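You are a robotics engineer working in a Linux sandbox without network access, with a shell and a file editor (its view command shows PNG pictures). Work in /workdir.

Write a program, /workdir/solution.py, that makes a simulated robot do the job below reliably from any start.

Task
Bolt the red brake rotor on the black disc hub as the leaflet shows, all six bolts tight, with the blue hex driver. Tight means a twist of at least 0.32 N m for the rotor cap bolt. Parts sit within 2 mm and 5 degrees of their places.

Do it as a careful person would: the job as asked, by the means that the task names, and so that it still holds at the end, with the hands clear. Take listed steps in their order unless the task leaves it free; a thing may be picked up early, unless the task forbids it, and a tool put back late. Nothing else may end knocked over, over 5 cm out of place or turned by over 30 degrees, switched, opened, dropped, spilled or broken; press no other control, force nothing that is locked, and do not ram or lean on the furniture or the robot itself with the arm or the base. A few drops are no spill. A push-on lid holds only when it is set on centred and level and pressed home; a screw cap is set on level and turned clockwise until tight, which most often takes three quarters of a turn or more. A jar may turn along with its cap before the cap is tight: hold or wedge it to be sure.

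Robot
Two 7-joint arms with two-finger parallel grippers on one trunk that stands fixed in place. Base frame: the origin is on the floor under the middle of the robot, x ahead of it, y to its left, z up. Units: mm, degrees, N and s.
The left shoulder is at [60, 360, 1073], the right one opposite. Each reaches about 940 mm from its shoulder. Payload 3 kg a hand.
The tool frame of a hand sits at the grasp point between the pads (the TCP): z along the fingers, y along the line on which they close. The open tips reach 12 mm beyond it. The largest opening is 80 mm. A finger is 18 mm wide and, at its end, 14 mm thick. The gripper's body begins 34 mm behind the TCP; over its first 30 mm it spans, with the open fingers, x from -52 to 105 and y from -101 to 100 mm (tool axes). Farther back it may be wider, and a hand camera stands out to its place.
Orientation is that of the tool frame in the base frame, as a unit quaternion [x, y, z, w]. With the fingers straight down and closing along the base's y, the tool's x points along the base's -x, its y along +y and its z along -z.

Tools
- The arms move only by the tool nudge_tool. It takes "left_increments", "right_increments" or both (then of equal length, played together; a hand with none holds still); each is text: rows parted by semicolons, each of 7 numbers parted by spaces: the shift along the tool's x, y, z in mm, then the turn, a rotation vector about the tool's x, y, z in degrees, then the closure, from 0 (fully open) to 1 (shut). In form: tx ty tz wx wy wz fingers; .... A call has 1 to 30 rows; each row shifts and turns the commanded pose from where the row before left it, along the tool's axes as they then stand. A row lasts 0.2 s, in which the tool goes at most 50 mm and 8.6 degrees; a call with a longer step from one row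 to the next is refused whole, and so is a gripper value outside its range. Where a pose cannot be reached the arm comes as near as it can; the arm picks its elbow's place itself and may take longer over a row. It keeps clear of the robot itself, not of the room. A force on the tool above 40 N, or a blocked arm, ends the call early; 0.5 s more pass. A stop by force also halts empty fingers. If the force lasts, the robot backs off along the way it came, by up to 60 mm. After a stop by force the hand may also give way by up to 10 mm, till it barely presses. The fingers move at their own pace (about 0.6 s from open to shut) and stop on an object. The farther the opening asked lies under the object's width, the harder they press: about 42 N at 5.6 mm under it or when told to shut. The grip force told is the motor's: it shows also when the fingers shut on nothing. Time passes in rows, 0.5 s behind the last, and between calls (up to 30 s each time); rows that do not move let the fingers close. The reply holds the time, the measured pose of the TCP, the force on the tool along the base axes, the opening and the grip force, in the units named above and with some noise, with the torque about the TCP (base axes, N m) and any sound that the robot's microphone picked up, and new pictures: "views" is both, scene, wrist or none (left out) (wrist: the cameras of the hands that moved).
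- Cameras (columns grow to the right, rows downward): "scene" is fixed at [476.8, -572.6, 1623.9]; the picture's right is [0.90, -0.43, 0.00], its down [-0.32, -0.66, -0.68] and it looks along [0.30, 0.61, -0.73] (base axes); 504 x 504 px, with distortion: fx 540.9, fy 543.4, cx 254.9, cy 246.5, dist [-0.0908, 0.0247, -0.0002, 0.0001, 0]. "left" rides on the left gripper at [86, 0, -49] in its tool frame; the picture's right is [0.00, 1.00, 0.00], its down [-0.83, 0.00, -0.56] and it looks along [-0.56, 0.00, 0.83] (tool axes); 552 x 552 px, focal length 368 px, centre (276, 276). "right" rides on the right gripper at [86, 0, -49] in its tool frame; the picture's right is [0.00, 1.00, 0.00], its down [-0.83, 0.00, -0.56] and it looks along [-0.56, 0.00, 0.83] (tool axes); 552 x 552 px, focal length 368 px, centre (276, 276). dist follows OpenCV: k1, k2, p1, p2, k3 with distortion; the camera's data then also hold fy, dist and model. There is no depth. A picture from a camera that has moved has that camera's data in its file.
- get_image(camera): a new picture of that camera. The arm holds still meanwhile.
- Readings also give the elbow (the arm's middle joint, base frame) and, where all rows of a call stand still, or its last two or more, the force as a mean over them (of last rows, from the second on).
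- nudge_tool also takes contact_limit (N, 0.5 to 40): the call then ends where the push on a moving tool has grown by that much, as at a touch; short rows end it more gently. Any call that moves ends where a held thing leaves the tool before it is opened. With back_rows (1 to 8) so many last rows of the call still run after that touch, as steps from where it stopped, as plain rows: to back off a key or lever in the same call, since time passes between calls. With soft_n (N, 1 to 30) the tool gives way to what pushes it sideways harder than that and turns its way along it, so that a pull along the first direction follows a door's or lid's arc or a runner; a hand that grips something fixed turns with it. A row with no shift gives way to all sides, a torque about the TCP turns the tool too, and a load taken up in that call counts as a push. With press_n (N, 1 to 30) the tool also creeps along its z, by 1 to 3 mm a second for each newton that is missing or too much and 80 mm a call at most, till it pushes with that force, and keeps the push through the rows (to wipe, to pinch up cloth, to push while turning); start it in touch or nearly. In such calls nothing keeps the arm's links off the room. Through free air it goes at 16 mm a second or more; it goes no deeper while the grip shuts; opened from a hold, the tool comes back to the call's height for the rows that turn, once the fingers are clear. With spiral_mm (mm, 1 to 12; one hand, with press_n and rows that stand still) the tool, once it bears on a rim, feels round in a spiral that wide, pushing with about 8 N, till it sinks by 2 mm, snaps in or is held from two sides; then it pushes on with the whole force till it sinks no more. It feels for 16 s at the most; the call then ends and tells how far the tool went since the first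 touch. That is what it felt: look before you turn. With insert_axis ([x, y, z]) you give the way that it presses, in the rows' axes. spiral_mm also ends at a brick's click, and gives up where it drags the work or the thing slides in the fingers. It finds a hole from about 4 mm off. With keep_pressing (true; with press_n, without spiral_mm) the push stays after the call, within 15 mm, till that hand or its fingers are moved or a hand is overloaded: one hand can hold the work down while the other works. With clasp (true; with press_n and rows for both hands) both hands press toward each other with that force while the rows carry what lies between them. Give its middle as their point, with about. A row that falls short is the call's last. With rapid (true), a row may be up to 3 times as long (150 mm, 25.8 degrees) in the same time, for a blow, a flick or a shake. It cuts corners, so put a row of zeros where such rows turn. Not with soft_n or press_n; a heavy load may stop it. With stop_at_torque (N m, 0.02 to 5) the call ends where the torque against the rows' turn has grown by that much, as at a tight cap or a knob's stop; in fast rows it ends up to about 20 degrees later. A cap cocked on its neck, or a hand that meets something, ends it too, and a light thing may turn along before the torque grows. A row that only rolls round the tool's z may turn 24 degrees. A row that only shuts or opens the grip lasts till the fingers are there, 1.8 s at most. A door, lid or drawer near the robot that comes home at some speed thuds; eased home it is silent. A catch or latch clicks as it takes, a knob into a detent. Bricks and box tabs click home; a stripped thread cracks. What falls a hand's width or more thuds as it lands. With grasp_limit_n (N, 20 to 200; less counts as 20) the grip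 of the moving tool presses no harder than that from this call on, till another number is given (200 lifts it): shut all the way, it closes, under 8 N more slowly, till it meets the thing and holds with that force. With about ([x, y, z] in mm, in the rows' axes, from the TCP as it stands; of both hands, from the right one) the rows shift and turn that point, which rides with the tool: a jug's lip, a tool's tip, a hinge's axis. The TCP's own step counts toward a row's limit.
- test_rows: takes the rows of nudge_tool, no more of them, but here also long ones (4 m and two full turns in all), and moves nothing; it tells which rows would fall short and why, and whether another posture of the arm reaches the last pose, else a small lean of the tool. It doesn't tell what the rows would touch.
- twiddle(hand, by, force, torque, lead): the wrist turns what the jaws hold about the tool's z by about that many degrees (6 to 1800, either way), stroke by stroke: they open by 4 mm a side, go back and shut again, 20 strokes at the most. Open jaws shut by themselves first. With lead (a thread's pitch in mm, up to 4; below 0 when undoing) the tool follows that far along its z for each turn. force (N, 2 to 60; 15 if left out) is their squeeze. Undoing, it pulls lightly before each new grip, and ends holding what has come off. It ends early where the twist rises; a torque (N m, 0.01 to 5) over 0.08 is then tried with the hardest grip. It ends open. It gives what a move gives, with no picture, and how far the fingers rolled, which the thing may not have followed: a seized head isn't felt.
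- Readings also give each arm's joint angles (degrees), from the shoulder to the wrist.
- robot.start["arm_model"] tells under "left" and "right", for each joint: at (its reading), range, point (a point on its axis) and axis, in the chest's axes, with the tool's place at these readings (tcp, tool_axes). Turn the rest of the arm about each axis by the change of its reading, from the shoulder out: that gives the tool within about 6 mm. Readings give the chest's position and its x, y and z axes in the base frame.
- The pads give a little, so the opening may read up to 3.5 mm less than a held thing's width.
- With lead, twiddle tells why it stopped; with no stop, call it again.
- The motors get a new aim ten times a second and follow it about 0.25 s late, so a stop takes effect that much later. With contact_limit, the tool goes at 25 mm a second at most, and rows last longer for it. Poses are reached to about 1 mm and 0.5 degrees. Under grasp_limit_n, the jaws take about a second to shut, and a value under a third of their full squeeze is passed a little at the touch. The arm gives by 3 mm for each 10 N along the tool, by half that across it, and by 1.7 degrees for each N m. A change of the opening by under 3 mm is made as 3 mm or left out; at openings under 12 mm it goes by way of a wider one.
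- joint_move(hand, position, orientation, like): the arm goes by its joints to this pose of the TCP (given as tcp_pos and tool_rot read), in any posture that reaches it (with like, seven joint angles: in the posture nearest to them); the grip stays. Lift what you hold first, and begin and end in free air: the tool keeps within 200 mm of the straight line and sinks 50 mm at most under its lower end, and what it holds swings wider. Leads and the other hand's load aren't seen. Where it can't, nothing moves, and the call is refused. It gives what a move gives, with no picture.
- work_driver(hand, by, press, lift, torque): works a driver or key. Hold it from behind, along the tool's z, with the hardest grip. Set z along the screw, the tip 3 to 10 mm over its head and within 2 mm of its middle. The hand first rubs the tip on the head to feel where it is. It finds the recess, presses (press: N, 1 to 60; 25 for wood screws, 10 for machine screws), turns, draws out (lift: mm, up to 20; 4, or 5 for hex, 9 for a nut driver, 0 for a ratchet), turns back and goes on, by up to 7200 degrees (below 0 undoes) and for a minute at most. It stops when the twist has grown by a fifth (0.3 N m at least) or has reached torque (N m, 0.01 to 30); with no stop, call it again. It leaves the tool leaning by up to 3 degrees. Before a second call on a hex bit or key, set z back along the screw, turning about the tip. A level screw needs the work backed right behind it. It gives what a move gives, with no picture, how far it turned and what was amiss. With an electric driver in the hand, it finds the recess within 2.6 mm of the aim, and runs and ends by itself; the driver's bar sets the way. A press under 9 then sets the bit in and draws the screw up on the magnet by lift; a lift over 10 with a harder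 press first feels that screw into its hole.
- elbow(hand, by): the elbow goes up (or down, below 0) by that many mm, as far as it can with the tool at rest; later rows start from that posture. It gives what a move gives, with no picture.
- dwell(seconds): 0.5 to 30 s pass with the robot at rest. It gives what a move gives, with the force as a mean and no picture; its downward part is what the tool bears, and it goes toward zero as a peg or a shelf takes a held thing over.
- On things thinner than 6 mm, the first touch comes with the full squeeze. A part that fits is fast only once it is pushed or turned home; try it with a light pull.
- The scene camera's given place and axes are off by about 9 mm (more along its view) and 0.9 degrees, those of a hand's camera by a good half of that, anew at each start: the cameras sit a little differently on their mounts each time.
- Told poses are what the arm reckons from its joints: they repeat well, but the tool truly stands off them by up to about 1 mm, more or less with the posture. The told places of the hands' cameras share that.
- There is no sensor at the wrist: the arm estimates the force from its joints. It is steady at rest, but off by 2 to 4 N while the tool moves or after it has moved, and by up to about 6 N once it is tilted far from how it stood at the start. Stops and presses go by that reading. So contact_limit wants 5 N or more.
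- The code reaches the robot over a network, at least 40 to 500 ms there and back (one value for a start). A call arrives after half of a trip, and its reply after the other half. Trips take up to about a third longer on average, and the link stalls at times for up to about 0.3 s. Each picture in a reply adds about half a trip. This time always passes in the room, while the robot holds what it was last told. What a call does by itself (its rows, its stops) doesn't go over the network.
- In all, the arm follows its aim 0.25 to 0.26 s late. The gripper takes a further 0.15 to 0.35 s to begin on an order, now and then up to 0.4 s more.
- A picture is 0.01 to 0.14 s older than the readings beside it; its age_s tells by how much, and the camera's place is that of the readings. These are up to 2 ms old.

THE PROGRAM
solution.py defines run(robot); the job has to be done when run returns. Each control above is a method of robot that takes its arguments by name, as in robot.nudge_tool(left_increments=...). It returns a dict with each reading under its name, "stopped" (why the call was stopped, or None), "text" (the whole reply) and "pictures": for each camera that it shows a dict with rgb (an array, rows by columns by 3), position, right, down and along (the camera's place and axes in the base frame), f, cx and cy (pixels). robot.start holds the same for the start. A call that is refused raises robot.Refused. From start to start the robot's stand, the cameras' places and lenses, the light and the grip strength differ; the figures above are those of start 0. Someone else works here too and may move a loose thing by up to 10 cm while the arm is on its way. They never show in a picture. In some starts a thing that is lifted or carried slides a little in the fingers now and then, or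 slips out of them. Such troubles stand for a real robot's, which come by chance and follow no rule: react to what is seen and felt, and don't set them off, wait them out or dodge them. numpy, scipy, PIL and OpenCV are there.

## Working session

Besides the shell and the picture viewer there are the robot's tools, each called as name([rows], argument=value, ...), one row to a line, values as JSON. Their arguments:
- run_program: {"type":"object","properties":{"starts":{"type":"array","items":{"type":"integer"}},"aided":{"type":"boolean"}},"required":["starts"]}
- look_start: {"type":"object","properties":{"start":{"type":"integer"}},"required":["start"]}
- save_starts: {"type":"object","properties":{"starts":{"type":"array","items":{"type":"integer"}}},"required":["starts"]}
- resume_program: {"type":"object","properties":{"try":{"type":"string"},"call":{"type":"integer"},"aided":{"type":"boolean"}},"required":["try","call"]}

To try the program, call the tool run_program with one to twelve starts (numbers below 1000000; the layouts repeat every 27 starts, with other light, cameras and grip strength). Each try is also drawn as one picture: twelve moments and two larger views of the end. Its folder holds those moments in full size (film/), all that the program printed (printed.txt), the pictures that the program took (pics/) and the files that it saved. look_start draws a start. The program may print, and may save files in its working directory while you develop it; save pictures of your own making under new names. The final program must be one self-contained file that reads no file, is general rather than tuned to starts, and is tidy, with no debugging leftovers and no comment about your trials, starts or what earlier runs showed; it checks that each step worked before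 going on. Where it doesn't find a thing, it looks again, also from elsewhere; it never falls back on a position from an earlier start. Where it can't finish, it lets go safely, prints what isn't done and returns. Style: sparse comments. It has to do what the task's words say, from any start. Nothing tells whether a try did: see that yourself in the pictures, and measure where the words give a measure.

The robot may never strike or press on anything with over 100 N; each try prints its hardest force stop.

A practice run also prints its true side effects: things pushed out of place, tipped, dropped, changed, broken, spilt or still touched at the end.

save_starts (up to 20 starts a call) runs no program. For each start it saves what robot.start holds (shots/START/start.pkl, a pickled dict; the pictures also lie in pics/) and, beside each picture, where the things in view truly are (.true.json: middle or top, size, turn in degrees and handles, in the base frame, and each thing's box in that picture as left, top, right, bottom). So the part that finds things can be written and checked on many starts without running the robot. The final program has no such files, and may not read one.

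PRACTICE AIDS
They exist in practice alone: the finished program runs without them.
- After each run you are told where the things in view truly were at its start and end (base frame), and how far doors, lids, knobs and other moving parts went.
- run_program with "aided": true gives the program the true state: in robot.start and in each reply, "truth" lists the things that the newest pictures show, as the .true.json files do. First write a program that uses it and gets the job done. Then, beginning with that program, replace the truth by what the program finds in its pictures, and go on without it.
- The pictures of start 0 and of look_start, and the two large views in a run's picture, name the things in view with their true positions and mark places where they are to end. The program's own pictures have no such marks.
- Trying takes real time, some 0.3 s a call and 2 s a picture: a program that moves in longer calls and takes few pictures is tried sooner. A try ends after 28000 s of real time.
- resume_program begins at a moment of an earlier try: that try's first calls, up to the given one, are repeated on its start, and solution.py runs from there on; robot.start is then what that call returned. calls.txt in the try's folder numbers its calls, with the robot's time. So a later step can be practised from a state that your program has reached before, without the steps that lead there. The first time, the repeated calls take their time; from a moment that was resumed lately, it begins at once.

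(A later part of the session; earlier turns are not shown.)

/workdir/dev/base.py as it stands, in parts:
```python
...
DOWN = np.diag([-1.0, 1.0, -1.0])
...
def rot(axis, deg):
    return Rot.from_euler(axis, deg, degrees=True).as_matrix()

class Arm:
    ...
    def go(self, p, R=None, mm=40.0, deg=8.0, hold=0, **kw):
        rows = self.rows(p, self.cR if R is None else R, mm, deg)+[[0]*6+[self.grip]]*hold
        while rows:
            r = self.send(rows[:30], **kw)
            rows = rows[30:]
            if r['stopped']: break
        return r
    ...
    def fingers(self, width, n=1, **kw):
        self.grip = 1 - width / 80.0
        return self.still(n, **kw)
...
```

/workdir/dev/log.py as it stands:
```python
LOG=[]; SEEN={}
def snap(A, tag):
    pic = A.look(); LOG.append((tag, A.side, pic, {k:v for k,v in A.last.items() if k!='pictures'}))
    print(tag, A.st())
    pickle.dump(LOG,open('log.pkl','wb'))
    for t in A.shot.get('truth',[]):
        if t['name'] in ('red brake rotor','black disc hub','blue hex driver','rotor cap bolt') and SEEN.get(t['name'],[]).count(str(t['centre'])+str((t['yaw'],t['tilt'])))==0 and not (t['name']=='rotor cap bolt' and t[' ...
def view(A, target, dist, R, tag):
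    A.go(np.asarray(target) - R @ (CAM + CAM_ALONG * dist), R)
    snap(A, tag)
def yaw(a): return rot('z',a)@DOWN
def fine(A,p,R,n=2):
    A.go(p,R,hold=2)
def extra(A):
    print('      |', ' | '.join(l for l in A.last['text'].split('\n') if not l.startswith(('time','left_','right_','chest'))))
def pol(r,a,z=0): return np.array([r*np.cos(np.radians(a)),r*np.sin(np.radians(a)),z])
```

resume_program(try="013_start1", call=92, aided=true)

```text
start 1: the program ran to its end; ended at 205 s after 32 calls; force stops 0; side effects: blue driver is still touched; picture: runs/014_start1/film.png
truly, at the start (base frame, mm): red brake rotor middle [660.0, 190.0, 838.0], turned -70.0 degrees; rotor cap bolt middle [590.0, -80.0, 825.0], turned -90.0 degrees; rotor cap bolt middle [590.0, -136.0, 825.0], turned -90.0 degrees; rotor cap bolt middle [590.0, -164.0, 825.0], turned -90.0 degrees; rotor cap bolt middle [590.0, -192.0, 825.0], turned -90.0 degrees; rotor cap bolt middle [590.0, -220.0, 825.0], turned -90.0 degrees; blue hex driver middle [700.0, -170.0, 871.0], turned -90.0 degrees; rotor leaflet middle [860.0, -230.0, 933.0], turned -90.0 degrees; black disc hub middle [685.0, 20.0, 877.0], turned -90.0 degrees; rotor job board middle [640.0, 20.0, 824.0], turned -90.0 degrees; green star driver middle [630.0, 479.0, 806.0], turned -90.0 degrees
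truly, at the end (base frame, mm): red brake rotor middle [685.0, 20.0, 931.0], turned -91.0 degrees; rotor cap bolt middle [590.0, -80.0, 825.0], turned -90.0 degrees; rotor cap bolt middle [683.0, -2.0, 931.0], turned -94.0 degrees; blue hex driver middle [683.0, -2.0, 997.0], turned -77.0 degrees; black disc hub middle [685.0, 20.0, 877.0], turned -91.0 degrees; rotor job board middle [640.0, 20.0, 824.0], turned -90.0 degrees; rotor leaflet middle [860.0, -230.0, 933.0], turned -90.0 degrees; green star driver middle [630.0, 479.0, 806.0], turned -90.0 degrees; slotted brake rotor middle [1025.0, 75.0, 801.0], turned -80.0 degrees
109.63] f[ 1.8 -0.9  0.1] tq[0.17, 0.18, -0.08] w17.0 g35.0 
     blue hex driver [684.0, -2.0, 996.0] -70.0 0 [934.0, 1058.0]
step t189.5 p[ 683.4   -2.2 1050.4] e[0.2 0.3 0. ] rv[  0.13  -0.27 107.09] f[ 3.9 -0.6  0.6] tq[0.26, 0.21, 0.49] w17.0 g35.0  -71.6
step t191.1 p[ 683.5   -2.  1050.5] e[0.3 0.5 0.1] rv[  0.13   0.   104.29] f[ 3.3  0.1 -0.3] tq[0.13, 0.1, 0.64] w17.2 g35.5  -69.0
s t191.1 p[ 683.5   -2.  1050.5] e[0.3 0.5 0.1] rv[  0.13   0.   104.29] f[ 3.3  0.1 -0.3] tq[0.13, 0.1, 0.64] w17.2 g35.5 
     rotor cap bolt [684.0, -2.0, 931.0] -93.0 0 [924.0, 937.0]
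     blue hex driver [684.0, -2.0, 996.0] -75.0 0 [934.0, 1058.0]
step t192.9 p[ 683.3   -1.7 1050.3] e[ 0.1  0.8 -0.1] rv[  0.    -0.13 101.45] f[3.3 0.1 1.3] tq[-0.03, 0.11, 0.79] w17.9 g35.4  -66.2
step t194.4 p[ 683.2   -1.6 1050.3] e[ 0.   0.9 -0.1] rv[ 0.13 -0.13 98.51] f[2.9 0.4 0.2] tq[0.04, 0.08, 0.87] w18.4 g35.1  -63.4
s t194.4 p[ 683.2   -1.6 1050.3] e[ 0.   0.9 -0.1] rv[ 0.13 -0.13 98.51] f[2.9 0.4 0.2] tq[0.04, 0.08, 0.87] w18.4 g35.1 
step t196.3 p[ 683.2   -1.8 1050.3] e[ 0.   0.7 -0.1] rv[-0.13 -0.39 95.59] f[ 1.3 -0.1  1.4] tq[0.06, -0.01, 0.68] w18.9 g34.3  -60.5
step t197.8 p[ 683.2   -1.7 1050.3] e[ 0.   0.8 -0.1] rv[-0.13 -0.26 92.59] f[2.1 0.4 0.7] tq[-0.02, 0.06, 0.75] w19.7 g35.1  -57.7
s t197.8 p[ 683.2   -1.7 1050.3] e[ 0.   0.8 -0.1] rv[-0.13 -0.26 92.59] f[2.1 0.4 0.7] tq[-0.02, 0.06, 0.75] w19.7 g35.1 
     blue hex driver [684.0, -2.0, 996.0] -77.0 0 [934.0, 1058.0]
step t199.7 p[ 683.3   -1.8 1050.5] e[0.1 0.7 0.1] rv[-0.13 -0.13 89.35] f[1.7 1.2 0.6] tq[-0.26, 0.03, 0.9] w20.9 g35.3  -54.6
step t201.2 p[ 683.2   -1.8 1050.7] e[0.  0.7 0.3] rv[ 0.   -0.25 85.38] f[1.5 0.6 0.8] tq[0.06, 0.22, 0.9] w22.6 g35.3  -50.8
s t201.2 p[ 683.2   -1.8 1050.7] e[0.  0.7 0.3] rv[ 0.   -0.25 85.38] f[1.5 0.6 0.8] tq[0.06, 0.22, 0.9] w22.6 g35.3 
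     rotor cap bolt [683.0, -2.0, 931.0] -94.0 0 [924.0, 937.0]
     blue hex driver [683.0, -2.0, 997.0] -77.0 0 [935.0, 1059.0]
     black disc hub [685.0, 20.0, 877.0] -91.0 0 [809.0, 945.0]
step t203.1 p[ 683.2   -1.7 1050.7] e[0.  0.8 0.3] rv[ 0.13 -0.25 82.62] f[0.6 0.1 4. ] tq[0.08, 0.19, 1.0] w23.8 g35.4  -48.2
step t204.7 p[ 683.3   -2.  1050.6] e[0.1 0.5 0.2] rv[ 0.   -0.12 80.34] f[1.  2.4 1.4] tq[-0.04, 0.21, 1.27] w24.5 g34.9  -46.0
s t204.7 p[ 683.3   -2.  1050.6] e[0.1 0.5 0.2] rv[ 0.   -0.12 80.34] f[1.  2.4 1.4] tq[-0.04, 0.21, 1.27] w24.5 g34.9 
     red brake rotor [685.0, 20.0, 931.0] -91.0 0 [930.0, 932.0]
```

```bash
cd /workdir; grep -v '^s ' runs/014*/printed.txt | cut -c1-230 | head -30
```

```text
fwd t144.1 p[ 682.7   -2.  1052.6] e[0. 0. 0.] rv[  0.13   0.   -84.81] f[ 2.8 -2.1  5.7] tq[0.01, 0.21, -0.12] w17.0 g34.7  111.0
back t147.9 p[ 683.    -1.4 1056.3] e[ 0.31  0.61 -3.3 ] rv[   0.15    0.3  -145.56] f[1.5 1.6 0.4] tq[-0.04, 0.17, 0.0] w17.0 g34.9  -174.8
fwd t153.4 p[ 682.7   -1.9 1052. ] e[0. 0. 0.] rv[  0.13  -0.13 -85.06] f[ 2.4 -0.9  4. ] tq[0.03, 0.13, -0.07] w17.0 g35.2  111.8
back t157.3 p[ 682.9   -1.6 1055.5] e[ 0.22  0.3  -3.5 ] rv[   0.15    0.3  -145.09] f[ 0.9 -0.2  0.2] tq[-0.03, 0.19, 0.05] w17.0 g35.1  -174.7
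fwd t162.7 p[ 683.1   -2.2 1051.3] e[0. 0. 0.] rv[  0.13   0.   -84.89] f[-0.7  0.3  5.3] tq[-0.01, 0.06, -0.02] w17.0 g34.9  111.9
back t166.5 p[ 683.5   -1.7 1055.6] e[ 0.41  0.51 -2.7 ] rv[   0.15    0.46 -145.56] f[1.8 0.3 0.5] tq[0.08, 0.13, -0.04] w17.0 g35.3  -174.1
fwd t172.4 p[ 682.8   -2.1 1050.5] e[0. 0. 0.] rv[  0.25   0.13 -85.22] f[0.5 0.8 3.8] tq[-0.1, 0.07, 0.04] w17.0 g35.0  112.3
back t176.2 p[ 683.3   -2.  1054.3] e[ 0.51  0.13 -3.2 ] rv[   0.15    0.15 -145.45] f[0.2 1.2 0.1] tq[-0.04, -0.05, 0.01] w17.0 g35.7  -173.9
fwd t179.4 p[ 683.2   -2.5 1050.4] e[0. 0. 0.] rv[  0.14  -0.56 121.59] f[ 1.7 -1.1  0.5] tq[0.15, 0.15, 0.16] w17.0 g35.1 stopped in row 9 (right hand): the torque grew by the amount asked; the commanded pose is  -85.6
      | right joints allow a turn about the tool's z of: [220.0, -130.0] | stopped in row 9 (right hand): the torque grew by the amount asked; the commanded pose is now the measured one
stop t179.4 p[ 683.2   -2.5 1050.4] e[0. 0. 0.] rv[  0.14  -0.56 121.59] f[ 1.7 -1.1  0.5] tq[0.15, 0.15, 0.16] w17.0 g35.1 stopped in row 9 (right hand): the torque grew by the amount asked; the commanded pose is 
     red brake rotor [685.0, 20.0, 931.0] -90.0 0 [930.0, 932.0]
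     rotor cap bolt [684.0, -2.0, 931.0] -92.0 0 [924.0, 937.0]
     blue hex driver [683.0, -2.0, 996.0] -59.0 0 [934.0, 1058.0]
     black disc hub [685.0, 20.0, 877.0] -90.0 0 [809.0, 945.0]
still t181.1 p[ 683.2   -2.4 1050.4] e[0.  0.1 0. ] rv[  0.    -0.42 121.43] f[ 1.3 -1.1 -0.5] tq[0.17, 0.14, 0.13] w17.0 g35.0  -85.4
step t182.7 p[ 683.2   -2.4 1050.4] e[0.  0.1 0. ] rv[  0.    -0.41 118.41] f[ 1.8 -1.9 -1. ] tq[0.24, 0.12, -0.08] w17.0 g34.5  -82.4
step t184.2 p[ 683.2   -2.4 1050.4] e[0.  0.1 0. ] rv[  0.    -0.41 115.73] f[ 2.  -0.7  0. ] tq[0.09, 0.12, -0.02] w17.0 g35.0  -79.8
     blue hex driver [683.0, -2.0, 996.0] -64.0 0 [934.0, 1058.0]
step t186.1 p[ 683.2   -2.5 1050.4] e[0. 0. 0.] rv[  0.14  -0.54 112.59] f[ 1.8 -1.2 -0.1] tq[0.25, 0.26, -0.01] w17.0 g34.5  -76.8
step t187.7 p[ 683.2   -2.5 1050.4] e[0. 0. 0.] rv[  0.13  -0.54 109.63] f[ 1.8 -0.9  0.1] tq[0.17, 0.18, -0.08] w17.0 g35.0  -74.1
     blue hex driver [684.0, -2.0, 996.0] -70.0 0 [934.0, 1058.0]
step t189.5 p[ 683.4   -2.2 1050.4] e[0.2 0.3 0. ] rv[  0.13  -0.27 107.09] f[ 3.9 -0.6  0.6] tq[0.26, 0.21, 0.49] w17.0 g35.0  -71.6
step t191.1 p[ 683.5   -2.  1050.5] e[0.3 0.5 0.1] rv[  0.13   0.   104.29] f[ 3.3  0.1 -0.3] tq[0.13, 0.1, 0.64] w17.2 g35.5  -69.0
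     rotor cap bolt [684.0, -2.0, 931.0] -93.0 0 [924.0, 937.0]
     blue hex driver [684.0, -2.0, 996.0] -75.0 0 [934.0, 1058.0]
step t192.9 p[ 683.3   -1.7 1050.3] e[ 0.1  0.8 -0.1] rv[  0.    -0.13 101.45] f[3.3 0.1 1.3] tq[-0.03, 0.11, 0.79] w17.9 g35.4  -66.2
step t194.4 p[ 683.2   -1.6 1050.3] e[ 0.   0.9 -0.1] rv[ 0.13 -0.13 98.51] f[2.9 0.4 0.2] tq[0.04, 0.08, 0.87] w18.4 g35.1  -63.4
step t196.3 p[ 683.2   -1.8 1050.3] e[ 0.   0.7 -0.1] rv[-0.13 -0.39 95.59] f[ 1.3 -0.1  1.4] tq[0.06, -0.01, 0.68] w18.9 g34.3  -60.5
step t197.8 p[ 683.2   -1.7 1050.3] e[ 0.   0.8 -0.1] rv[-0.13 -0.26 92.59] f[2.1 0.4 0.7] tq[-0.02, 0.06, 0.75] w19.7 g35.1  -57.7
```

```bash
cd /workdir; cat > dev/e9.py <<'EOF'
def run(robot):
    L, R = Arm(robot, 'left'), Arm(robot, 'right')
    T={t['name']:np.array(t['centre']) for t in robot.start['truth']}
    ro=T['red brake rotor']; J=ro+[-20,-170,0]; J[2]=0
    hub=J+[45,0,930]; rack=J+[-50,-170,830]; drv=J+[60,-190,925]
    R.go([540,-260,1080], DOWN); snap(R,'survey')
    L.go([540,200,1080], DOWN); snap(L,'survey')
    for a,t,d in [(-15,0,220),(-85,5,230),(45,-10,270),(-15,-25,220)]:
        view(L, ro, d, rot('z',a)@rot('y',t)@DOWN, 'rotor')
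    L.go(L.cp+[0,0,90])
    view(L, hub, 200, rot('z',-25)@rot('y',-5)@DOWN, 'hub')
    view(L, hub, 150, rot('z',-25)@rot('y',-15)@DOWN, 'hub')
    L.go([540,280,1080], DOWN)
    for a,t,d in [(0,10,200),(0,-20,220),(80,0,210),(-60,0,210)]:
        view(R, rack, d, rot('z',a)@rot('y',t)@DOWN, 'rack')
    R.go(R.cp+[0,0,80])
    view(R, drv, 200, rot('z',10)@rot('y',-10)@DOWN, 'drv')
    R.go(drv+[-10,0,60],yaw(90)); snap(R,'drv')
    view(R, hub, 200, rot('z',25)@rot('y',-10)@DOWN, 'hub')
    R.grip=1-16/80
    R.go(rack+[0,-70,130],yaw(90))
    R.go(rack+[0,-70,25],yaw(90),hold=2); snap(R,'bolt')
    R.go(rack+[0,-70,10.5],mm=3,hold=2); R.fingers(0,3); snap(R,'grip')
    R.go(rack+[0,-70,40],mm=5); snap(R,'held')
    R.go(rack+[0,-70,150],yaw(40)); snap(R,'held')
    R.go(rack+[0,-70,25],yaw(90),hold=2); snap(R,'held')
    R.go(rack+[0,-70,10.5],mm=1,contact_limit=5); R.fingers(16,3); R.go(rack+[0,-70,60]); snap(R,'back')
EOF
cat dev/base.py dev/log.py dev/e9.py > solution.py
```

```text
(no output)
```

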